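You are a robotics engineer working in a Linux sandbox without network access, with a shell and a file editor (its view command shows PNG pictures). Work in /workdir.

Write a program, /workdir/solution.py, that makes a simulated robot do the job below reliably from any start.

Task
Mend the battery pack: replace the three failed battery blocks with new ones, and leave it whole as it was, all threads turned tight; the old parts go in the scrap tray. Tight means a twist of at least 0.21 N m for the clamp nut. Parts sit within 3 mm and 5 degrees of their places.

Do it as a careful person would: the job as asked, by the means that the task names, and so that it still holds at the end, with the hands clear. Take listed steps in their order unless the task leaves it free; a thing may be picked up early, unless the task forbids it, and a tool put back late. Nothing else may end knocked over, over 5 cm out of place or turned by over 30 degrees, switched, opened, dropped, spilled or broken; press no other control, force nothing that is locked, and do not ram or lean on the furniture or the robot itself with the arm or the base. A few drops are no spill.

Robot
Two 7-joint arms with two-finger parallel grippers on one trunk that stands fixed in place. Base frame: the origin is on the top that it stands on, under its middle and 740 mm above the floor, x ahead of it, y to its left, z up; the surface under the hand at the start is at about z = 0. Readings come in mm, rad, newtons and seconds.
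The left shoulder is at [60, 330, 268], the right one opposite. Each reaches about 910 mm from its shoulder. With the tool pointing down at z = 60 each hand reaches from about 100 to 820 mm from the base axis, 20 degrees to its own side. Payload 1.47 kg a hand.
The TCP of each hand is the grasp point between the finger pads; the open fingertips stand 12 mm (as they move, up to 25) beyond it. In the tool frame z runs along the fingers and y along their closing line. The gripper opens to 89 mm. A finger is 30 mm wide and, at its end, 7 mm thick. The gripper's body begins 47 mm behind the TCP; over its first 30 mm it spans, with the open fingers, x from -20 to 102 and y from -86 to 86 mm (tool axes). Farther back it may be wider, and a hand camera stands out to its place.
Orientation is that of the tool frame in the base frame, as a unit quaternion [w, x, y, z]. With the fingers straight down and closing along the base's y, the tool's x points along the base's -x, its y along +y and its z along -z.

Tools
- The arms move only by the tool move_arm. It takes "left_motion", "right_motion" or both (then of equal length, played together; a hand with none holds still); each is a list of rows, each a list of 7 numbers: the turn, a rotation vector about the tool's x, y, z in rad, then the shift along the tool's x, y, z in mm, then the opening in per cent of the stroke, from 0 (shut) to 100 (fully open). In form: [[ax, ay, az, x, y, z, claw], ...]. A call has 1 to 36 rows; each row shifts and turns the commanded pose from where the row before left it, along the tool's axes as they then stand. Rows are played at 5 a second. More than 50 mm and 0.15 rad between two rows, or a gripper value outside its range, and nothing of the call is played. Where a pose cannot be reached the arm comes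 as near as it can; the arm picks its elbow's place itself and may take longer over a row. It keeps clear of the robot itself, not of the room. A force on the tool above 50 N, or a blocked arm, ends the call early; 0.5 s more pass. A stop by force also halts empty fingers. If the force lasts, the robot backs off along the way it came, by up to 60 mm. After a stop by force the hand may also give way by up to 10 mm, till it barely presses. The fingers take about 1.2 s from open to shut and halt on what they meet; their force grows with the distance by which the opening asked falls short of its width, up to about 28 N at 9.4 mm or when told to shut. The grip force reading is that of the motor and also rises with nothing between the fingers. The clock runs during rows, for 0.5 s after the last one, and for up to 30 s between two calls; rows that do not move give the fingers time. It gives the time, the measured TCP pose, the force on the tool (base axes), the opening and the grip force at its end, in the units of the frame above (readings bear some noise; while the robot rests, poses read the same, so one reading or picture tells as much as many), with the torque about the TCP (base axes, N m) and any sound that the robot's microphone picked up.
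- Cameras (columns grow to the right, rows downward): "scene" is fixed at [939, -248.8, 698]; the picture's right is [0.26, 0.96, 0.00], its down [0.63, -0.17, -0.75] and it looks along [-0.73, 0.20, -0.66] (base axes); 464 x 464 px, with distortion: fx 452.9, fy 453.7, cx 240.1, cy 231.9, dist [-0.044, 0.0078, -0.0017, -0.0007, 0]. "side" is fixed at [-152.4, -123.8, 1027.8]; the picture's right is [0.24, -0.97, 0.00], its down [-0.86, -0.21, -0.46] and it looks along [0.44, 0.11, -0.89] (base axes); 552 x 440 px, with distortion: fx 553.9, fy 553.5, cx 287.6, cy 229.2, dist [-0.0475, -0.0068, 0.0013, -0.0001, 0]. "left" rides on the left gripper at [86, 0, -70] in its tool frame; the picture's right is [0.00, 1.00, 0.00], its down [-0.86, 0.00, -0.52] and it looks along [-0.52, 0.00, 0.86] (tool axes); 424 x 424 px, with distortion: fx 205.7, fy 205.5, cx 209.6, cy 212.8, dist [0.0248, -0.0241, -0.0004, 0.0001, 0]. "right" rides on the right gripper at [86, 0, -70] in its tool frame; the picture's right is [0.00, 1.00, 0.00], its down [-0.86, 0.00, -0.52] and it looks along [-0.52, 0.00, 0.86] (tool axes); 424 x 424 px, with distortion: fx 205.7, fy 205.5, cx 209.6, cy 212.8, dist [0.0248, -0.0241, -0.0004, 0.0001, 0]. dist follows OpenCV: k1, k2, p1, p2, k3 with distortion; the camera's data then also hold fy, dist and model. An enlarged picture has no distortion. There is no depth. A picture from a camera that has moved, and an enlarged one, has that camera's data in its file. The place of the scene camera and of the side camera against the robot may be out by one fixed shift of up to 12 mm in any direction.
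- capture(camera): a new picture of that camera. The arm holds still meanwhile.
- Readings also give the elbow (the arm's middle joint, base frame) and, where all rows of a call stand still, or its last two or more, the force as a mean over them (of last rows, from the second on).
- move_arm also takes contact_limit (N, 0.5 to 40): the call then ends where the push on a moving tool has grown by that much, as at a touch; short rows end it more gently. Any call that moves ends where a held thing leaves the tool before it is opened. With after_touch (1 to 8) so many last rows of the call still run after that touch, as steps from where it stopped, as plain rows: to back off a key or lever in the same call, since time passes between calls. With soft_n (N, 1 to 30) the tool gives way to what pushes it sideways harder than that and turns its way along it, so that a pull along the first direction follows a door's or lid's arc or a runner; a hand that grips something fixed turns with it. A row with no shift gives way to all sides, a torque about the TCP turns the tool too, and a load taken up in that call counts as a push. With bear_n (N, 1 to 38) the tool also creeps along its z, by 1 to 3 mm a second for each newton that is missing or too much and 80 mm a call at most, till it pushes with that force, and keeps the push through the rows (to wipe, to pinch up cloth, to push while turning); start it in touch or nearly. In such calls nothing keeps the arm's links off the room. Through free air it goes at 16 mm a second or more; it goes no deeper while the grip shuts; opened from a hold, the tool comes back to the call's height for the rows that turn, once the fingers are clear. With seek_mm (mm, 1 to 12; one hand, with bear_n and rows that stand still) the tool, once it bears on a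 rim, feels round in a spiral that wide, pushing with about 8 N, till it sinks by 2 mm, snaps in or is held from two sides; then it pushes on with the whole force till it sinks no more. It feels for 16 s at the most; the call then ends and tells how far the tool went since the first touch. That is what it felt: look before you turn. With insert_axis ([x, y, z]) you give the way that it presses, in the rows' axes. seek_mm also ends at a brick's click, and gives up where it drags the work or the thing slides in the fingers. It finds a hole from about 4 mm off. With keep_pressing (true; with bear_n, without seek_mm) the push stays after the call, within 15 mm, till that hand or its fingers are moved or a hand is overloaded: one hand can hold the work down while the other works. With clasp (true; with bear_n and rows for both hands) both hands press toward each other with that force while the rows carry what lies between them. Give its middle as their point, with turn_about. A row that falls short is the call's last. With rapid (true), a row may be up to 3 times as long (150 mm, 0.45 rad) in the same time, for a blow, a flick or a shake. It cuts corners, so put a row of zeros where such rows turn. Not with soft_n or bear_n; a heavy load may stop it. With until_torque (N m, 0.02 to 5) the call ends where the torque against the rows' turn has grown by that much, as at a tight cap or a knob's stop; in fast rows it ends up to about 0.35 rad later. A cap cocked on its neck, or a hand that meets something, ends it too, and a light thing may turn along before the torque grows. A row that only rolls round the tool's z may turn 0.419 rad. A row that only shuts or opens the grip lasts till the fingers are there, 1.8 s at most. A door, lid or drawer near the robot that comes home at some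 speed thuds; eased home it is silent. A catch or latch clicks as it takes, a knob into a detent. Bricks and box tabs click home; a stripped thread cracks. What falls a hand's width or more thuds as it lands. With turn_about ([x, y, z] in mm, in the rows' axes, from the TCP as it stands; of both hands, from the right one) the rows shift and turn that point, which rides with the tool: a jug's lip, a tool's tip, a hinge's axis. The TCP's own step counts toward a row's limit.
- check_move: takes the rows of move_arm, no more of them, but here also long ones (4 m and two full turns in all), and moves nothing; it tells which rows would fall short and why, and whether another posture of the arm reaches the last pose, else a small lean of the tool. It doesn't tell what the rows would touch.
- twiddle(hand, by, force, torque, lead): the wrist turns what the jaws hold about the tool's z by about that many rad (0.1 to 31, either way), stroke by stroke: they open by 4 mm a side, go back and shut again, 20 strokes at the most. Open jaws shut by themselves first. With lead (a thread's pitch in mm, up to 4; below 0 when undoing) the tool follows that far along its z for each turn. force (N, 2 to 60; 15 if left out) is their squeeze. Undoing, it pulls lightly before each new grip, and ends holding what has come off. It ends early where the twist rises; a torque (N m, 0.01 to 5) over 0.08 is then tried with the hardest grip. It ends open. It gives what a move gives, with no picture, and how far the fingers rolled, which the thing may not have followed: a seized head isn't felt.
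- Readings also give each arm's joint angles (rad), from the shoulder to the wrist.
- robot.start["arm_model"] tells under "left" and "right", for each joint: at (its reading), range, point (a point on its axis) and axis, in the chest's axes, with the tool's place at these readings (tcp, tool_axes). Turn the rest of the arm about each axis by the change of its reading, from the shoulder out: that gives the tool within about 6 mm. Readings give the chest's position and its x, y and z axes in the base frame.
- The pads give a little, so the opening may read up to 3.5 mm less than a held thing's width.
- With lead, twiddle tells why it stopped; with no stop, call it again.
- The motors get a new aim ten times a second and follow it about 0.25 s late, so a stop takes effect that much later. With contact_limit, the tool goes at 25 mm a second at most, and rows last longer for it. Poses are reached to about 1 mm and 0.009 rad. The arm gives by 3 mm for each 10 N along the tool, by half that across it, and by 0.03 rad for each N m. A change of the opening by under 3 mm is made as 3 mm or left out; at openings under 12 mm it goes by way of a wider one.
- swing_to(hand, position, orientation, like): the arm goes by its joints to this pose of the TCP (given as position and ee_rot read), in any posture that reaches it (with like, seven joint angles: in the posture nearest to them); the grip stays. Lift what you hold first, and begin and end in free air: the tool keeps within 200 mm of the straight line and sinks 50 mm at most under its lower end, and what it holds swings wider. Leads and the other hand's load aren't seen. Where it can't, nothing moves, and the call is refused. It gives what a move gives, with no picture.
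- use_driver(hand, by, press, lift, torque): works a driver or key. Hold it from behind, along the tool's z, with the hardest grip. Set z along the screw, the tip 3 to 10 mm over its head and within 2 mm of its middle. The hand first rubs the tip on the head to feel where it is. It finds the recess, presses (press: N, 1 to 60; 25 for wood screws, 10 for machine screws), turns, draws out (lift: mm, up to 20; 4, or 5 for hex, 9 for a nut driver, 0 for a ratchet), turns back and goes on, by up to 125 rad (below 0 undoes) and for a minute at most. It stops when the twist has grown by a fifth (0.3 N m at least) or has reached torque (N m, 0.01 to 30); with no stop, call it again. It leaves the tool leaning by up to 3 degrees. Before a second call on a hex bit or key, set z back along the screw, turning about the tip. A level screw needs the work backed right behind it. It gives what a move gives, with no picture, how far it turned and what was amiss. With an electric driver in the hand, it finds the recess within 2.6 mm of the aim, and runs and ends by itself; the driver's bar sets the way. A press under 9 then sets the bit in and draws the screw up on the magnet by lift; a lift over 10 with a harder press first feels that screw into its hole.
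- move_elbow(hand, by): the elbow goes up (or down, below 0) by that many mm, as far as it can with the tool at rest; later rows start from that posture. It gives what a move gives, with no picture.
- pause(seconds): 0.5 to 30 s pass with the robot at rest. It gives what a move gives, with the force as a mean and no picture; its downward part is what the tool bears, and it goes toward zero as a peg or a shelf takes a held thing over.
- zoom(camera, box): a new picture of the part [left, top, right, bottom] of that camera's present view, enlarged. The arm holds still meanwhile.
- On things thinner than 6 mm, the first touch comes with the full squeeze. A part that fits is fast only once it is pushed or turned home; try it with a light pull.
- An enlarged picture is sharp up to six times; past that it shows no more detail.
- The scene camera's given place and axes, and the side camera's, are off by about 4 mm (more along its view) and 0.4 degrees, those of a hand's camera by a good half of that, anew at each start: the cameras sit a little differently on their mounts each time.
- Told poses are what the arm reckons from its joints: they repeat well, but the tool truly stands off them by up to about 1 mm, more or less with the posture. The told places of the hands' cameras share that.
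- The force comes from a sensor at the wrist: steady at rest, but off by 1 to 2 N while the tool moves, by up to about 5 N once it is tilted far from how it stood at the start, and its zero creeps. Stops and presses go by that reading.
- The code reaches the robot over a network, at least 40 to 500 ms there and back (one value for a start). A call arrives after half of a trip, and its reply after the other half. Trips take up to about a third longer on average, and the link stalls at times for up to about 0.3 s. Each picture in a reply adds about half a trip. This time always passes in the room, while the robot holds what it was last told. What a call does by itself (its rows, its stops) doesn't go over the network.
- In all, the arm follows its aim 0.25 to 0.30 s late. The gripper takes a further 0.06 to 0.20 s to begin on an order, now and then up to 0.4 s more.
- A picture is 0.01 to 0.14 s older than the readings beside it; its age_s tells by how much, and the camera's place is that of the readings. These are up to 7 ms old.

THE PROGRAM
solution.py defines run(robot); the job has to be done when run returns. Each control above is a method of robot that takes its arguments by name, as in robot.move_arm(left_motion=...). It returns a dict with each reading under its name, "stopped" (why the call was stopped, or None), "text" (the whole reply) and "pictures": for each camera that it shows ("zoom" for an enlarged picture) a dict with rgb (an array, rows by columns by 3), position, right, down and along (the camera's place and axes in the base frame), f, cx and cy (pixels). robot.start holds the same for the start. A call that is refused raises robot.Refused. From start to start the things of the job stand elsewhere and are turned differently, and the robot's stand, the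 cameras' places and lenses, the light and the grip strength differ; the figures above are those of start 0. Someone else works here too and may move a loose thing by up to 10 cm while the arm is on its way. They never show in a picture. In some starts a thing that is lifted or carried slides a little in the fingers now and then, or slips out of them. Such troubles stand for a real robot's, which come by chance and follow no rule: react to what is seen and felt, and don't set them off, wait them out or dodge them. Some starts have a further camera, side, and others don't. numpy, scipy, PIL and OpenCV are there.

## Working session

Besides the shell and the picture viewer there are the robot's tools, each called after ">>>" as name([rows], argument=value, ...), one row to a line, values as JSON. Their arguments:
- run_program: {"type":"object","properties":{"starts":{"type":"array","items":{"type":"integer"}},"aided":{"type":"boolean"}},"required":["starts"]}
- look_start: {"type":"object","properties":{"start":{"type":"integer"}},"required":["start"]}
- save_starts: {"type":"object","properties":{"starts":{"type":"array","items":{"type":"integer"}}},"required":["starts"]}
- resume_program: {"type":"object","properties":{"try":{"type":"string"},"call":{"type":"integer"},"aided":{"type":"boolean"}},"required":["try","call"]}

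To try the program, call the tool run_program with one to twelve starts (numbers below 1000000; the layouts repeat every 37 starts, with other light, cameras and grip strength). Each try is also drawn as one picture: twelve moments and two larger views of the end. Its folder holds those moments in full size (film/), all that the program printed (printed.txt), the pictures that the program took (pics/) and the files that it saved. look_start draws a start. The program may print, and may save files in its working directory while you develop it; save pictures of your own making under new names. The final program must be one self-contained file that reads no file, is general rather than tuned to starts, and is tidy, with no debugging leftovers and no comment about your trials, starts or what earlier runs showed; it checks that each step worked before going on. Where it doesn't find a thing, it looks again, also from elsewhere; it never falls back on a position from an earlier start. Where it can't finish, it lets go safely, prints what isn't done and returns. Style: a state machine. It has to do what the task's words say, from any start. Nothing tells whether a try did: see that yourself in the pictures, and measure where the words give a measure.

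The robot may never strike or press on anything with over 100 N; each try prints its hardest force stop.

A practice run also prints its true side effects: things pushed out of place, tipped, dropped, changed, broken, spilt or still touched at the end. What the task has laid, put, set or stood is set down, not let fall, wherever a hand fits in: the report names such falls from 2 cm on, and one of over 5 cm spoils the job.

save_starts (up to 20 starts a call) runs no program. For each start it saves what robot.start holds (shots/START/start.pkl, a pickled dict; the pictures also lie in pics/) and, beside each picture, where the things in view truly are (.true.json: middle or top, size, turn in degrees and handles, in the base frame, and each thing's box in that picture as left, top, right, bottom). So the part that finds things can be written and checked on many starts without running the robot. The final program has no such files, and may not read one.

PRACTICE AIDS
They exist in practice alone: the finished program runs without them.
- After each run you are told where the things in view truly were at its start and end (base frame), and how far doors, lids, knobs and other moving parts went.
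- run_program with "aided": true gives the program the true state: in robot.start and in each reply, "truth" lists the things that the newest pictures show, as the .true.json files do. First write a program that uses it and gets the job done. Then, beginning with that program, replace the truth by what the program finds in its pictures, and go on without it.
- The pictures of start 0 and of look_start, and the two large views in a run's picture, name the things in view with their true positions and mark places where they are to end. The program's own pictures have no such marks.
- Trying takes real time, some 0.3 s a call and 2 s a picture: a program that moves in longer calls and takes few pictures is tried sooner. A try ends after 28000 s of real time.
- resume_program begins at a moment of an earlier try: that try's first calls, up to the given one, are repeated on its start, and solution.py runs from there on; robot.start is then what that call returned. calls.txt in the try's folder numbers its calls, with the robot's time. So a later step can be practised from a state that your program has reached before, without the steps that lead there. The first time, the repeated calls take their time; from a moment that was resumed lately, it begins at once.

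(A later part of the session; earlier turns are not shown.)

```bash
cd /workdir && cat src/a_geom.py src/b_models.py
```

```text
"""Mends the battery pack: nuts, clamp bar and bus bars off, failed blocks out, new ones in, all back on."""
from collections import namedtuple
from contextlib import suppress
from enum import Enum, auto
from functools import cache, cached_property
from heapq import heapify, heappop, heappush
from itertools import islice, product

import cv2
import numpy as np
from scipy.ndimage import distance_transform_edt, minimum_filter1d
from scipy.spatial.transform import Rotation


# ---------------------------------------------------------------- geometry (mm, degrees, 4 x 4 poses)

def pose(x=0.0, y=0.0, z=0.0, yaw=0.0, pitch=0.0, roll=0.0):
    T = np.eye(4)
    T[:3, :3] = Rotation.from_euler('ZYX', [yaw, pitch, roll], degrees=True).as_matrix()
    T[:3, 3] = x, y, z
    return T


def twist(v):
    """The pose made of a shift and a rotation vector, or an array of such poses."""
    v = np.asarray(v, float)
    T = np.tile(np.eye(4), (*v.shape[:-1], 1, 1))
    T[..., :3, :3] = Rotation.from_rotvec(v[..., 3:].reshape(-1, 3), degrees=True).as_matrix().reshape(*T.shape[:-2], 3, 3)
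    T[..., :3, 3] = v[..., :3]
    return T


def untwist(T):
    return np.r_[T[:3, 3], Rotation.from_matrix(T[:3, :3]).as_rotvec(degrees=True)]


def apply(T, points):
    return np.asarray(points, float) @ T[:3, :3].T + T[:3, 3]


def wrap(angle, period=360.0):
    return (angle + period / 2) % period - period / 2


def ramp(value, low, high):
    return np.clip((value - low) / (high - low), 0, 1)


def heading(T):
    """Yaw of a thing or of the tool, read from its y axis, which stays level when it pitches."""
    return np.degrees(np.arctan2(-T[..., 0, 1], T[..., 1, 1]))


def tilt(T):
    """How far a thing leans from upright."""
    return np.degrees(np.arccos(np.clip(T[..., 2, 2], -1, 1)))


def alike(a, b, distance, angle):
    between = untwist(inv(a) @ b)
    return np.linalg.norm(between[:3]) < distance and np.linalg.norm(between[3:]) < angle


def raised(T, dz):
    return pose(z=dz) @ T


def levelled(T, z):
    return pose(T[0, 3], T[1, 3], z, heading(T))


def box(x, y, z):
    """Corners of a box, from a pair of limits for each axis."""
    return np.unique([[a, b, c] for a in x for b in y for c in z], axis=0).astype(float)


def patch(x, y, z, length, width):
    return box((x - length / 2, x + length / 2), (y - width / 2, y + width / 2), (z, z))


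def ring(x, y, z, radius):
    a = np.linspace(0, 2 * np.pi, 24, endpoint=False)
    return np.c_[x + radius * np.cos(a), y + radius * np.sin(a), np.full(len(a), z)]


def outline(x, y, z, step=8.0):
    """Points round a level rectangle."""
    xs, ys = (np.linspace(*limits, int(abs(limits[1] - limits[0]) / step) + 2) for limits in (x, y))
    return np.array([[a, b, z] for a in xs for b in y] + [[a, b, z] for a in x for b in ys], float)


def grid(centre, half, step, z):
    axes = [c + np.arange(-round(h / step), round(h / step) + 1) * step for c, h in zip(centre, half)]
    return np.stack([*np.meshgrid(*axes, indexing='ij'), np.full([len(a) for a in axes], float(z))], -1)


def outside(beyond):
    """Distance from a box, below 0 inside, for points that lie so far beyond its faces along each axis."""
    return np.linalg.norm(np.maximum(beyond, 0), axis=-1) + np.minimum(beyond.max(-1), 0)


inv = np.linalg.inv
DOWN = pose(pitch=180)


def within_lean(tool):
    """Whether the tool points down steeply enough for the arm; it can lean farther with its camera on top."""
    return tool[2, 2] < -0.54 and tool[2, 0] > -0.62


def backed(tool, distance):
    """The tool's pose after backing off as straight up as the plane of its pads allows."""
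    way = np.array([0, 0, 1]) - tool[2, 1] * tool[:3, 1]
    return pose(*distance * way / np.linalg.norm(way)) @ tool


# ---------------------------------------------------------------- the gripper

WRIST_POINT = (0, 0, -247)      # where the wrist bends, in the tool frame


def fingertip(opening):
    """How far the fingertips stand beyond the TCP."""
    return 25 - 13 * (max(opening - 20, 0) / 69) ** 2


def gripper_solids(opening):
    """What the hand's camera sees of the gripper, as convex solids in the tool frame."""
    half, tip = opening / 2, fingertip(opening)
    solids = [box((-22, 22), (-60, 60), (-66, -43))]
    for side in (-1, 1):
        solids.append(np.r_[box((-16, 16), (side * (half - 0.3), side * (half + 8)), (tip + 1, tip + 1)),
                            box((-16, 16), (side * (half - 0.3), side * (half + 16)), (tip - 45, tip - 8))])
        solids.append(np.r_[box((-19, 19), (side * half, side * (half + 26)), (tip - 55, tip - 38)),
                            box((-19, 19), (side * 10, side * (55 + 0.4 * half)), (-60, -55))])
    return solids


@cache
def gripper_points(opening):
    """Points on the hull of the gripper and wrist, in the tool frame."""
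    half, tip, wide = opening / 2, fingertip(opening), 50 + 0.41 * opening
    points = [outline((-22, 22), (-wide, wide), z) for z in (-47, -62)]
    points += [outline((22, 104), (-45, 45), -47), outline((-45, 110), (-50, 50), -90, 20)]
    points += [ring(0, 0, z, radius) for z, radius in ((-140, 55), (-200, 55), (-270, 70))]
    for side, z in product((-1, 1), np.linspace(tip, -38, 8)):
        thick = np.interp(-z, (-tip, 9 - tip, 35 - tip, 30), (7, 14.5, 16, 42))
        points.append(outline((-15, 15), (side * half, side * (half + thick)), z))
    return np.vstack(points)


# ---------------------------------------------------------------- the parts

SLOTS = (-105, -63, -21, 21, 63, 105)   # along the pack
STUD, RAIL = 140, 38                    # studs and pins along the pack; bus bars across it
FLOOR, BLOCK_TOP, BAR_SEAT, PIN_TOP, TRAY_FLOOR = 6, 68, 72, 82, 4
NUT_SEAT, NUT_START, STUD_TOP = 76, 83, 86
THREAD, POCKET = 1.25, 17               # the nuts' pitch; the depth of a block's pocket
MATERIALS = ('table', 'plain', 'red', 'orange', 'yellow', 'green', 'any')

# The tool's pose in a part's frame, the width between the fingers, a cost that is 0 for the part's usual grip,
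# and the ways to put the part down with it, as (steps left until it stands, pose), the best first.
Grip = namedtuple('Grip', 'pose width cost rests')


def slab(material, x, y, z, rounded=False):
    """A solid from a pair of limits, or a half width, for each axis; a rounded one is an upright cylinder."""
    low, high = np.transpose([sorted(limits) if np.ndim(limits) else (-limits, limits) for limits in (x, y, z)])
    return np.r_[(low + high) / 2, (high - low) / 2, rounded, MATERIALS.index(material)]


def rod(material, x, y, z, radius):
    return slab(material, (x - radius, x + radius), (y - radius, y + radius), z, True)


def can_lay(steps, T, grip, width):
    """Whether a grip lets the hand put a part down at T. To draw a bar over, it has to lean to that side."""
    tool = T @ grip
    lowest = apply(tool, gripper_points(round(width) + (3 if steps % 1 else 6)))[:, 2].min()
    if steps % 1:
        return within_lean(tool) and lowest > -1 and width > 11 and abs(grip[0, 0]) > 0.99 and tool[1, 2] * T[2, 1] < 0
    return within_lean(tool) and lowest > 1


class Model:
    """The shape and look of a kind of part. Its frame stands on its foot, with x along it toward the red end or side.

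    solids: its body, from slab and rod. marks: convex outlines or single edges to fit, each with its channel.
    pattern: rectangles (material, x, y, length, width, weight) as seen from above at the height face.
    period: the turn after which it looks the same. hold: the TCP's height and the width at its usual grip, and
    its weight in N. rests: the ways to put it down, as (steps left until it stands, roll, pitch).
    """

    def __init__(self, solids, marks, pattern, face, period, hold=(0, 0, 0), rests=()):
        self.solids, self.marks, self.pattern, self.face, self.period = np.array(solids), marks, pattern, face, period
        self.height, self.width, self.weight = hold
        self.turns = range(0, 360, 30 if period < 90 else 180)
        self.half = (abs(self.solids[:, :3]) + self.solids[:, 3:6]).max(0) * (1, 1, 0.5)
        self.centre = np.array([0, 0, self.half[2]])
        self.corners = self.centre + self.half * box((-1, 1), (-1, 1), (-1, 1))
        self.rests = [(steps, pose(pitch=pitch) @ pose(**{'yaw' if period < 90 else 'roll': roll}))
                      for steps, roll, pitch in rests]

    def gap(self, points):
        """How far points in its frame lie outside its body."""
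        offset = abs(points[..., None, :] - self.solids[:, :3])
        radial = np.hypot(offset[..., :1], offset[..., 1:2]) * (1, 0, 0) + offset * (0, 0, 1)
        return outside(np.where(self.solids[:, 6:7] > 0, radial, offset) - self.solids[:, 3:6]).min(-1)

    def cast(self, origin, rays):
        """How far along the rays its body is first met, all solids taken as boxes, and the material there."""
        rays = np.float32(rays + 1e-7)[..., None, :]
        middle, reach = np.float32(self.solids[:, :3] - origin) / rays, np.float32(self.solids[:, 3:6]) / abs(rays)
        near, far = (middle - reach).max(-1), (middle + reach).min(-1)
        near[(near > far) | (near < 0)] = np.inf
        return near.min(-1), self.solids[near.argmin(-1), 7]

    @cached_property
    def skin(self):
        """Points spread evenly over its surface in no order, as rows of place, normal times area, and material."""
        step, rows = np.sqrt((self.solids[:, 3:6].prod(1, keepdims=True) / self.solids[:, 3:6]).sum() / 700), []
        for solid, axis, side in product(self.solids, range(3), (-1, 1)):
            cells = [np.linspace(-1, 1, 2 * int(2 * half / step) + 3)[1::2] for half in solid[3:6]]
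            cells[axis] = [side]
            unit = np.array(list(product(*cells)), float)
            normal = np.tile(side * np.eye(3)[axis], (len(unit), 1))
            area = 4 * solid[3:6].prod() / solid[3 + axis] / len(unit) * (np.pi / 4 if solid[6] else 1)
            if solid[6]:
                unit[:, :2] *= (abs(unit[:, :2]).max(1) / np.hypot(unit[:, 0], unit[:, 1] + 1e-9))[:, None]
                normal = normal if axis == 2 else unit * (1, 1, 0)
            points = solid[:3] + unit * solid[3:6]
            rows.append(np.c_[points, area * normal, np.full(len(unit), solid[7])][self.gap(points + 0.05 * normal) > 0])
        return np.random.default_rng(0).permutation(np.vstack(rows))

    def stance(self, attitude):
        """Its pose when it lies in an attitude with its middle over the origin."""
        x, y, _ = apply(attitude, self.centre)
        return pose(-x, -y, -apply(attitude, self.skin[:, :3])[:, 2].min()) @ attitude

    def nearest_rest(self, T):
        return max(self.rests, key=lambda rest: rest[1][2, :3] @ T[2, :3])

    def settled(self, T):
        """A pose made exact, if it is near to one in which the part lies on the table by itself."""
        steps, attitude = self.nearest_rest(T)
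        up, (x, y, z) = T[:3, :3] @ attitude[2, :3], apply(T, self.centre)
        height = apply(self.stance(attitude), self.centre)[2]
        turn = twist([0, 0, 0, *np.degrees(np.cross(up, (0, 0, 1)))])
        if steps % 1 or up[2] < 0.96 or abs(z - height) > 3 or abs(T[2, 0] - attitude[2, 0]) * self.half[0] > 8:
            return T
        return pose(x, y, height) @ turn @ pose(-x, -y, -z) @ T

    @cached_property
    def usual_grips(self):
        return [Grip(pose(z=self.height, yaw=turn) @ DOWN, self.width, 0, [(0, np.eye(4))]) for turn in self.turns]

    @cached_property
    def other_grips(self):
        """All grips at which both pads meet enough of it, and with which it can be put down again."""
        closings = [pose(yaw=turn) for turn in self.turns] + [pose(roll=90), pose(roll=-90)]
        rests = [(steps, self.stance(attitude)) for steps, attitude in self.rests]
        areas, grips = np.linalg.norm(self.skin[:, 3:6], axis=1), []
        for closing, quarter, angle in product(closings, range(0, 360, 90), (0, 15, 35, 55, 75)):
            frame = pose(*self.centre) @ closing @ pose(pitch=quarter + angle)
            x, y, z = apply(inv(frame), self.skin[:, :3]).T
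            for shift, depth in product((0, -6, 6, -12, 12, -24, 24, -60, 60, -110, 110), (9, 12, 16, 21, 27)):
                edge = np.minimum(15 - abs(x - shift), z[abs(x - shift) < 15].min(initial=999) + depth - z)
                if not (edge > 1).any():
                    continue
                low, high = y[edge > -2].min(), y[edge > -2].max()
                pads = [(edge > 1) & (abs(y - side) < 1.3) for side in (low, high)]
                area = min(areas[pad].sum() for pad in pads)
                if area > 40 and high - low < 70:
                    tip, lever = z[edge > 0].min() + depth, np.hypot(x[pads[0]].mean(), z[pads[0]].mean())
                    tool = frame @ pose(shift, (low + high) / 2, tip - fingertip(high - low))
                    fitting = [rest for rest in rests if can_lay(*rest, tool, high - low)]
                    if fitting and self.weight * lever < 8 * np.sqrt(area):     # else it would swing round in the fingers
                        grips.append(Grip(tool, high - low, 10 + 4 * (25 + lever) / np.sqrt(area), fitting))
        return grips


def placed(marks, T):
    return [(channel, apply(T, points)) for channel, points in marks]


def joined(things):
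    """One model of things, given as (model, pose), that stand square to each other."""
    solids = [np.c_[apply(T, model.solids[:, :3]), model.solids[:, 3:6] @ abs(T[:3, :3]).T, model.solids[:, 6:]]
              for model, T in things]
    return Model(np.vstack(solids), [mark for model, T in things for mark in placed(model.marks, T)], (), 0, 360)


def block_model(label):
    solids = [slab('plain', 48, 12.5, (0, 62)), slab(label, 48.1, 12.6, (32, 56)), slab(label, 27, 11, (62, 62.2)),
              slab('red', (28, 48.1), 12.6, (56, 61)), slab('red', (29, 47), 11, (62, 62.2)),
              *(rod('plain', x, 0, (62, 66), 4) for x in (-RAIL, RAIL))]
    marks = [(label, patch(0, 0, 62.2, 54, 22)), ('red', patch(RAIL, 0, 62.2, 18, 22)),
             *(('white', ring(x, 0, 66, 3.8)) for x in (-RAIL, RAIL))]
    pattern = [(label, 0, 0, 54, 20, 0.4), ('red', RAIL, 0, 18, 20, 0.6), ('red', RAIL, 0, 44, 46, -0.45),
               ('plain', -RAIL, 0, 18, 20, 0.2)]
    rests = [(0, 0, 0), (1, 0, 90), (1, 0, -90), (2, 90, 0), (2, -90, 0)]
    return Model(solids, marks, pattern, 62, 360, (61.5, 25, 3.6), rests)


def bar_rests(lying):
    """Half steps stand on an edge: from there a bar is drawn over on to its foot, or from its back on to its side."""
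    return [(steps, side * roll, 0) for steps, roll in ((0, 0), (0.5, 52), (1, lying), (1.5, 142)) for side in (-1, 1)]


def bus_bar_model(colour):
    material, strokes = ('red', [(10, 2.4), (2.4, 10)]) if colour == 'red' else ('plain', [(10, 2.4)])
    solids = [slab(material, 149, 8, (0.2, 12)), slab(material, 30, 7, (12, 24)), slab('orange', 128, 5, (0, 0.2))]
    marks = [('white', patch(x, 0, 12.4, *stroke)) for x in (-85, 85) for stroke in strokes]
    marks += [(colour, box((-149, 149), (-8, 8), (0, 12))), *(('hole', ring(x, 0, 12, 3.5)) for x in (-STUD, STUD))]
    return Model(solids, marks, (), 12, 180, (28.5, 16, 1.3), bar_rests(90))


def pack_model():
    solids = [slab('plain', 60, 155, (0, FLOOR)), *(slab('plain', (56 * k, 60 * k), 155, (0, 24)) for k in (-1, 1))]
    solids += [slab('plain', 53, (y + 14 * k, y + 17 * k), (0, 22)) for y in SLOTS for k in (-1, 1)]
    marks = []
    for y in (-STUD, STUD):
        solids += [rod('plain', 0, y, (0, BLOCK_TOP), 5.5), rod('plain', 0, y, (0, STUD_TOP), 4)]
        for x, material in ((-RAIL, 'plain'), (RAIL, 'red')):
            solids += [slab(material, (x - 8, x + 8), (y - 7.5, y + 7.5), (0, BAR_SEAT)),
                       rod('yellow', x, y, (0, PIN_TOP), 2.5)]
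            marks += [('brass', ring(x, y, PIN_TOP, 2))]
    pattern = [('red', RAIL, 0, 14, 298, 0.45), ('plain', -RAIL, 0, 14, 298, 0.15), ('yellow', 0, 0, 16, 306, 0.5),
               ('red', 0, 0, 14, 298, -0.3), ('yellow', 0, 0, 100, 360, -0.3)]
    return Model(solids, marks, pattern, 86, 360)


PACK = pack_model()
NEW_BLOCK, FAILED_BLOCK = block_model('green'), block_model('orange')
RED_BAR, BLACK_BAR = bus_bar_model('red'), bus_bar_model('black')
CLAMP_BAR = Model([slab('yellow', 153, 10, (0, 8)), slab('yellow', 95, 6, (8, 24))],
                  [('yellow', box((-153, 153), (-10, 10), (0.3, 7.7))),
                   *(('yellow', np.array([[152.7 * k, 8 * k, 7.6], [152.7 * k, -8 * k, 7.6]])) for k in (-1, 1))],
                  (), 10, 180, (35, 12, 1.5), bar_rests(104))
NUT = Model([rod('yellow', 0, 0, (16, 30), 13.6), rod('yellow', 0, 0, (0, 16), 9)], [('brass', ring(0, 0, 30, 13.2))],
            (), 30, 1, (38, 27.5, 0.7), [(0, 0, 0), *((1, roll, 90) for roll in range(0, 360, 30)), (2, 0, 180)])
TRAY = Model([slab('red', 116, 96, (0, TRAY_FLOOR)), *(slab('red', (116 * k, 120 * k), 100, (0, 40)) for k in (-1, 1)),
              *(slab('red', 120, (96 * k, 100 * k), (0, 40)) for k in (-1, 1))],
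             [('red', box((-120, 120), (-100, 100), (0, 40)))],
             [('red', 0, 0, 240, 200, 2.6), ('red', 0, 0, 300, 260, -2.6)], 30, 180)
COLUMN = Model([rod('any', 0, 0, (0, 500), 62)], (), (), 0, 1)     # the robot's post, and each of its shoulders
WALL = Model([slab('any', 700, 200, (0, 1000))], (), (), 0, 180)
LEAFLET = Model([slab('any', 95, 225, (0, 375))], (), (), 0, 360)

RED_SEAT, BLACK_SEAT, CLAMP_SEAT = pose(RAIL, 0, BAR_SEAT, 90), pose(-RAIL, 0, BAR_SEAT, 90), pose(0, 0, BLOCK_TOP, 90)


def gauge_model(red_on, black_on):
    """The pack by its finest marks: the signs on the bus bars that are on it, and the pins of those that are off."""
    marks, pins = [], [('brass', ring(x, 0, PIN_TOP - BAR_SEAT, 2)) for x in (-STUD, STUD)]
    for bar, seat, on in ((RED_BAR, RED_SEAT, red_on), (BLACK_BAR, BLACK_SEAT, black_on)):
        marks += placed([mark for mark in bar.marks if mark[0] == 'white'] if on else pins, seat)
    return Model(PACK.solids, marks, (), 0, 360)
```

```bash
cd /workdir && cat src/c_vision.py
```

```text
# ---------------------------------------------------------------- seeing

# Mixes of R, G and B in which a material is brighter than what lies round it.
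CHANNELS = {'red': (1, -1, 0), 'yellow': (0, 1, -1), 'green': (-0.5, 1, -0.5), 'white': (0, 0.3, 0.7),
            'orange': (1, 0, -1), 'brass': (1, 0, -0.4), 'hole': (-1, 0, 0), 'black': (1, -1.7, 0.7)}
FAR = 3000.0
WIDE = (6, 3, 1.5, 1)                    # how far edges are looked for, round by round
LEVEL = np.array([1, 1, 0, 0, 0, 1])     # the freedoms of a thing that stands on the table


def materials(rgb):
    """How much each pixel looks like each material, from 0 to 1."""
    r, g, b = np.moveaxis(cv2.GaussianBlur(rgb, (0, 0), 0.6) + 4.0, -1, 0)
    warm, sunny, bright = (r - g) / (r + g), (g - b) / (g + b), (r + g + b) / 3
    leafy = (g - (r + b) / 2) / bright
    plain = ramp(leafy, 0.12, 0.07) * ramp(abs(warm), 0.16, 0.1) * ramp(abs(sunny), 0.16, 0.1)
    table = ramp(leafy, 0.06, 0.12) * ramp(leafy, 0.45, 0.33) * ramp(warm, -0.02, -0.06)
    daylight = np.median(np.r_[bright[(table > 0.5) & (bright > 45)], np.full(2000, 75)])
    shade = ramp(bright / daylight, 0.56, 0.42) * ramp(warm, 0.1, 0.04)    # dark sides take on the table's green
    glare = ramp(np.minimum(r, g), 215, 240) * ramp(sunny, 0.0, 0.03)
    return {'red': ramp(warm, 0.1, 0.22) * ramp(sunny, 0.19, 0.11),
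            'orange': ramp(warm, 0.11, 0.19) * ramp(sunny, 0.1, 0.17),
            'yellow': np.maximum(ramp(sunny, 0.1, 0.22) * ramp(warm, -0.09, -0.03) * ramp(warm, 0.26, 0.16), glare),
            'green': ramp(leafy, 0.3, 0.42) * ramp(warm, -0.05, -0.12),
            'table': table * (1 - shade),
            'plain': np.maximum(plain * ramp(bright, 165, 125), shade),
            'any': np.ones_like(plain),
            'white': plain * ramp(bright, 95, 125)}


class View:
    """A picture, freed of distortion, with its camera's place and the solids that hide parts of the scene in it."""

    def __init__(self, picture, mount=np.eye(4), cover=()):
        f, cx, cy = picture['f'], picture['cx'], picture['cy']
        self.lens = np.array([[f, 0, cx], [0, picture.get('fy', f), cy], [0, 0, 1.0]])
        rgb, bends = np.float32(picture['rgb']), np.array(picture.get('dist', [0.0] * 5), float)
        self.rgb = cv2.undistort(rgb, self.lens, bends)
        self.open = np.float32(cv2.undistort(np.ones(rgb.shape[:2], np.float32), self.lens, bends) > 0.99)
        self.told = np.eye(4)
        self.told[:3, :3] = Rotation.from_matrix(np.c_[picture['right'], picture['down'], picture['along']]).as_matrix()
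        self.told[:3, 3] = picture['position']
        self.camera = self.told @ mount
        self.depth = np.full(self.open.shape, FAR, np.float32)
        self.layers = {}
        for solid in cover:
            corners = self.project(solid)[0].clip(-5000, 5000).round().astype(np.int32)
            cv2.fillConvexPoly(self.open, cv2.convexHull(corners), 0)

    def project(self, points, camera=None):
        """Pixels of points in the base frame, and the mm that a pixel spans at each."""
        local = apply(inv(self.camera if camera is None else camera), points)
        depth = np.maximum(local[..., 2], 5.0)
        return self.lens[:2, 2] + self.lens.diagonal()[:2] * local[..., :2] / depth[..., None], depth / self.lens[0, 0]

    def layer(self, name):
        if name not in self.layers:
            self.layers[name] = cv2.GaussianBlur(self.rgb @ np.float32(CHANNELS[name]), (0, 0), 0.9)
        return self.layers[name]

    @cached_property
    def looks(self):
        return materials(self.rgb)

    @staticmethod
    def sample(image, pixels):
        pixels = pixels.astype(np.float32)
        return cv2.remap(image, pixels[..., 0], pixels[..., 1], cv2.INTER_LINEAR, borderValue=0)

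    def expect(self, things, table):
        """Takes in what is known to be there: things as (model, pose), and the table top's limits in x and y.

        That gives the depth of each pixel, and how well the known scene explains its colour.
        """
        (height, width), eye = self.open.shape, self.camera[:3, 3]
        rays = np.stack(np.broadcast_arrays(np.arange(0.5, width, 2), np.arange(0.5, height, 2)[:, None], 1), -1)
        rays = rays @ (self.camera[:3, :3] @ inv(self.lens)).T
        depth = eye[2] / np.maximum(-rays[..., 2], eye[2] / FAR)
        hits = eye[:2] + depth[..., None] * rays[..., :2]
        shown = np.where(((hits > table[0]) & (hits < table[1])).all(-1), 0, MATERIALS.index('any'))
        for model, T in things:
            pixels = (self.project(apply(T, model.corners))[0] / 2).clip(0, width).astype(int)
            window = tuple(slice(low, high + 2) for low, high in zip(pixels.min(0), pixels.max(0)))[::-1]
            near, material = model.cast(apply(inv(T), eye), rays[window] @ T[:3, :3])
            shown[window] = np.where(near < depth[window], material, shown[window])
            depth[window] = np.minimum(near, depth[window])
        self.depth, shown = (cv2.resize(np.float32(image), (width, height), interpolation=cv2.INTER_NEAREST)
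                             for image in (depth, shown))
        doubt = np.ones((2 * int(1 + 2 * self.lens[0, 0] / eye[2]) + 1,) * 2)
        self.known = np.max([cv2.dilate(np.uint8(shown == k), doubt) * self.looks[name]
                             for k, name in enumerate(MATERIALS)], 0)
        self.clear = self.depth * self.open * (shown != MATERIALS.index('any'))
        self.clear[[0, -1]] = self.clear[:, [0, -1]] = 0
        self.gains = np.stack([self.looks[name] - self.known for name in MATERIALS])
        return self


def mosaic(views, names, points):
    """The materials at a grid of points, as a mean over the views that show them, and where any does."""
    sums, total = {name: 0.0 for name in names}, 0.0
    for view in views:
        pixels, size = view.project(points)
        weight = view.sample(view.open, pixels) / np.float32(size) ** 2
        total = total + weight
        for name in names:
            sums[name] = sums[name] + weight * view.sample(view.looks[name], pixels)
    return {name: sums[name] / np.maximum(total, 1e-6) for name in names}, np.float32(total > 1e-3)


def detect(views, model, centre, half, step, count=1):
    """The likeliest upright poses of a model in a window of the table, as (score, pose), best first."""
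    reach = max(np.hypot(abs(x) + a / 2, abs(y) + b / 2) for _, x, y, a, b, _ in model.pattern)
    points = grid(centre, np.add(half, reach), step, model.face)
    maps, seen = mosaic(views, {p[0] for p in model.pattern}, points)
    offsets = grid((0, 0), (reach, reach), step, 0)
    best, best_yaw = np.full(seen.shape, -9.0), np.zeros(seen.shape)
    for yaw in np.arange(0, model.period, min(10.0, np.degrees(7 / reach))):
        local = offsets @ pose(yaw=yaw)[:3, :3]
        score = 0.0
        for name, x, y, a, b, weight in model.pattern:
            inside = np.float32(ramp(a / 2 - abs(local[..., 0] - x), -step / 2, step / 2)
                                * ramp(b / 2 - abs(local[..., 1] - y), -step / 2, step / 2))
            inside /= inside.sum()
            shown = cv2.filter2D(seen, -1, inside, borderType=cv2.BORDER_CONSTANT)
            found = cv2.filter2D(maps[name], -1, inside, borderType=cv2.BORDER_CONSTANT)
            score = score + weight * found / (0.3 + 0.7 * shown)
        best_yaw[score > best] = yaw
        best = np.maximum(best, score)
    best[(abs(points[..., :2] - centre) > half).any(-1)] = -9.0
    hits = []
    for _ in range(count):
        at = np.unravel_index(best.argmax(), best.shape)
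        T = pose(*points[at][:2], 0, best_yaw[at])
        hits.append((best[at], T))
        best[(abs(apply(inv(T), points)[..., :2]) < model.half[:2] * 1.6).all(-1)] = -9.0
    return hits


def find_edges(view, camera, model, T, span):
    """Looks for the outline of each mark within span mm of where the pose T puts it.

    Gives a row for each point of it in view: the model's point, the pixel found, the normal in mm a pixel,
    the weight (0 where no edge shows) and the point's share of its mark.
    """
    found = []
    for channel, points in model.marks:
        pixels = view.project(apply(T, points), camera)[0]
        start = cv2.convexHull(pixels.astype(np.float32), returnPoints=False)[:, 0]
        start, end = (start, np.roll(start, -1)) if len(points) > 2 else np.array([[0], [1]])
        side = pixels[end] - pixels[start]
        length = np.linalg.norm(side, axis=1) + 1e-9
        number = int(np.clip(length.sum() / 3, 8, 80))
        due = np.sqrt(np.linalg.norm(points[end] - points[start], axis=1))   # short sides get more than their share
        way = (np.arange(number) + 0.5) / number * due.sum()
        k = np.searchsorted(np.cumsum(due), way)
        share = 1 - (np.cumsum(due)[k] - way) / due[k]
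        local = points[start[k]] + share[:, None] * (points[end[k]] - points[start[k]])
        at, size = view.project(apply(T, local), camera)
        normal = np.c_[side[k, 1], -side[k, 0]] / length[k, None]
        limit = np.maximum(span / size, 2.5)
        steps = np.linspace(-1, 1, 41) * limit[:, None]
        line = at[:, None] + steps[..., None] * normal[:, None]
        usable = view.sample(view.open, at[:, None] + np.array([[-3], [0], [3]]) * normal[:, None]).min(1) > 0.99
        usable &= view.sample(view.depth, at[None])[0] > size * view.lens[0, 0] - 6
        layer = view.layer(channel)
        fall = view.sample(layer, line - normal[:, None]) - view.sample(layer, line + normal[:, None])
        fall *= view.sample(view.open, line) > 0.99
        peak = (fall * (1 - 0.5 * np.linspace(-1, 1, 41) ** 2)).argmax(1)
        near = abs(steps - steps[np.arange(number), peak, None]) < np.maximum(2.0, limit / 19)[:, None]
        top = (fall * near).max(1)
        mass = near * np.maximum(fall - 0.6 * top[:, None], 0) + 1e-9
        shift = (mass * steps).sum(1) / mass.sum(1)
        good = (top > 7) & (peak > 0) & (peak < 40)
        weight = good * np.sqrt(8 / number) * ramp(top, 0, 25) / (0.15 + 0.3 * size)
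        found.append(np.c_[local, at + shift[:, None] * normal, normal * size[:, None], weight,
                           np.full(number, 1 / number)][usable])
    return np.vstack(found)


def fit(views, model, T, spread, spans=WIDE, mount_spread=()):
    """Fits a pose to the outlines in the views; spread is how far each of its six freedoms may be off.

    With mount_spread the error in the camera's mount is fitted too. Gives the pose, the mount's correction and
    a quality: the share of the outline that was found where they put it, in the direction where it is least.
    """
    spread = np.r_[spread, mount_spread]
    x, unit, pivot = np.zeros(len(spread)), np.eye(len(spread)), pose(z=model.face)

    def unpack(x):
        values = np.r_[x * spread, np.zeros(6)]
        return T @ pivot @ twist(values[:6]) @ inv(pivot), twist(values[6:12])

    def misses(x):
        thing, mount = unpack(x)
        pixels = np.vstack([view.project(apply(thing, e[:, :3]), view.camera @ mount)[0]
                            for view, e in zip(views, edges)])
        return ((pixels - every[:, 3:5]) * every[:, 5:7]).sum(1)

    for span in spans:
        thing, mount = unpack(x)
        edges = [find_edges(view, view.camera @ mount, model, thing, span) for view in views]
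        every = np.vstack(edges)
        miss = misses(x)
        slope = np.stack([(misses(x + 0.01 * e) - miss) / 0.01 for e in unit], 1)
        step = np.zeros(len(x))
        for soft in np.geomspace(span, span / 4, 10):
            weight = every[:, 7] ** 2 / (1 + ((miss + slope @ step) / soft) ** 2) ** 2
            step = -np.linalg.solve(slope.T * weight @ slope + unit, slope.T * weight @ miss + x)
        x = x + step
    size = np.linalg.norm(every[:, 5:7], axis=1)
    normal = every[:, 5:7] / size[:, None]
    agree = (every[:, 7] > 0) & (abs(misses(x)) < 0.5 + 0.6 * size)
    shown, found = (normal.T * weight @ normal for weight in (every[:, 8], every[:, 8] * agree))
    return (*unpack(x), np.linalg.eigvals(np.linalg.solve(shown + 0.03 * np.eye(2), found)).real.min())


def weigh(views, skin, poses, gains=True):
    """For each pose: the sum, over the pixels that the skin would cover, of how much better it explains them than
    the known scene does (or without gains, of how well it does), and their number."""
    points = np.float32(np.c_[skin[:, :3], np.ones(len(skin))].T)
    planes = np.float32(np.c_[skin[:, 3:6], -(skin[:, :3] * skin[:, 3:6]).sum(1)].T)
    total, area, backward = 0.0, 0.0, inv(poses)
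    for view in views:
        height, width = view.clear.shape
        u, v, depth = np.moveaxis(np.float32(view.lens @ inv(view.camera)[:3] @ poses) @ points, 1, 0)
        depth = np.maximum(depth, 20)
        at = np.int32(v / depth + 0.5).clip(0, height - 1) * width + np.int32(u / depth + 0.5).clip(0, width - 1)
        weight = np.maximum(np.float32(backward @ view.camera[:, 3]) @ planes, 0) / (depth * depth * depth)
        weight *= depth < view.clear.take(at) + 3
        gain = view.gains.take(at + np.int32(skin[:, 6]) * height * width)
        total = total + (weight * (gain if gains else gain + view.known.take(at))).sum(1)
        area = area + weight.sum(1)
    return total, area + 1e-9


def refine(views, model, poses, stages, level):
    """Improves poses by random trials, and gives them best first. Level ones only slide and turn on the table.

    Each stage is (poses kept, points of skin, rounds, step in mm). Poses under the table or above it are less likely.
    """
    random, middle, brood = np.random.default_rng(1), pose(*model.centre), 8
    scale = np.r_[1, 1, 1, 80 / np.linalg.norm(model.half * (1 - np.eye(3)), axis=1)] * (LEVEL if level else 1)

    def score(trials):
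        lowest = (trials[:, 2, :3] @ skin[:, :3].T).min(1) + trials[:, 2, 3]
        gain, area = weigh(views, skin, trials)
        return gain + area * (0.03 * np.minimum(lowest + 1, 0) - 0.06 * ramp(lowest, 2, 14))

    for keep, count, rounds, step in stages:
        skin = model.skin[:count]
        scores = score(poses)
        best = np.argsort(-scores)[:keep]
        poses, scores = poses[best], scores[best]
        for _ in range(rounds):
            shape = len(poses), brood, 6
            moves = twist(step * scale * random.normal(size=shape) * random.choice((0, 0, 0.4, 1), shape))
            trials = poses[:, None] @ middle @ moves @ inv(middle)
            tried = score(trials.reshape(-1, 4, 4)).reshape(-1, brood)
            better = tried.max(1) > scores
            poses[better], scores[better] = trials[better, tried.argmax(1)[better]], tried.max(1)[better]
    return poses[np.argsort(-scores)]


def locate(views, model, places, level=False):
    """The pose in which a model, near some of the places, best explains what the known scene leaves unexplained."""
    random = np.random.default_rng(2)
    votes, voters = np.zeros(len(places)), np.full(len(places), 0.7)
    for view in views:
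        pixels, size = view.project(places)
        at = tuple(pixels.round().astype(int).clip(0, np.array(view.clear.shape[::-1]) - 1).T[::-1])
        seen = size * view.lens[0, 0] < view.clear[at]
        votes += seen * view.gains[np.unique(model.skin[:, 6]).astype(int)].max(0)[at]
        voters += seen
    likely = np.maximum(votes / voters, 0) ** 3 + 1e-9
    start, end = places[random.choice(len(places), (2, 6000), p=likely / likely.sum())]
    along = end - start + random.normal(size=start.shape)
    close = np.linalg.norm(along, axis=1, keepdims=True) < 2 * model.half.max()
    angles = np.c_[np.arctan2(along[:, 1], along[:, 0]), np.arctan2(-along[:, 2], np.hypot(along[:, 0], along[:, 1])),
                   random.integers(4, size=len(along)) * np.pi / 2]
    seeds = np.c_[start + close * along / 2, angles]
    if level:
        seeds[:, 2], angles = model.centre[2], angles * (1, 0, 0)
    seeds[:, 3:] = Rotation.from_euler('ZYX', angles).as_rotvec(degrees=True)
    poses = refine(views, model, twist(seeds) @ pose(*-model.centre), ((200, 120, 6, 14), (30, 300, 12, 6)), level)
    flips = Rotation.create_group('C4' if level else 'O').as_rotvec(degrees=True)
    flips = pose(*model.centre) @ twist(np.c_[0 * flips, flips]) @ pose(*-model.centre)
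    for count, stages in ((3, ((40, 600, 10, 4), (6, 1500, 12, 2))), (1, ((8, 3000, 10, 2), (3, None, 12, 0.8)))):
        poses = refine(views, model, (poses[:count, None] @ flips).reshape(-1, 4, 4), stages, level)
    return poses[0]


def likeness(views, model, T):
    """How well the pixels that a model would cover at a pose match it, and how much better than the known scene."""
    (match, area), (gain, _) = (weigh(views, model.skin, T[None], gains) for gains in (False, True))
    return (match / area)[0], (gain / area)[0]
```

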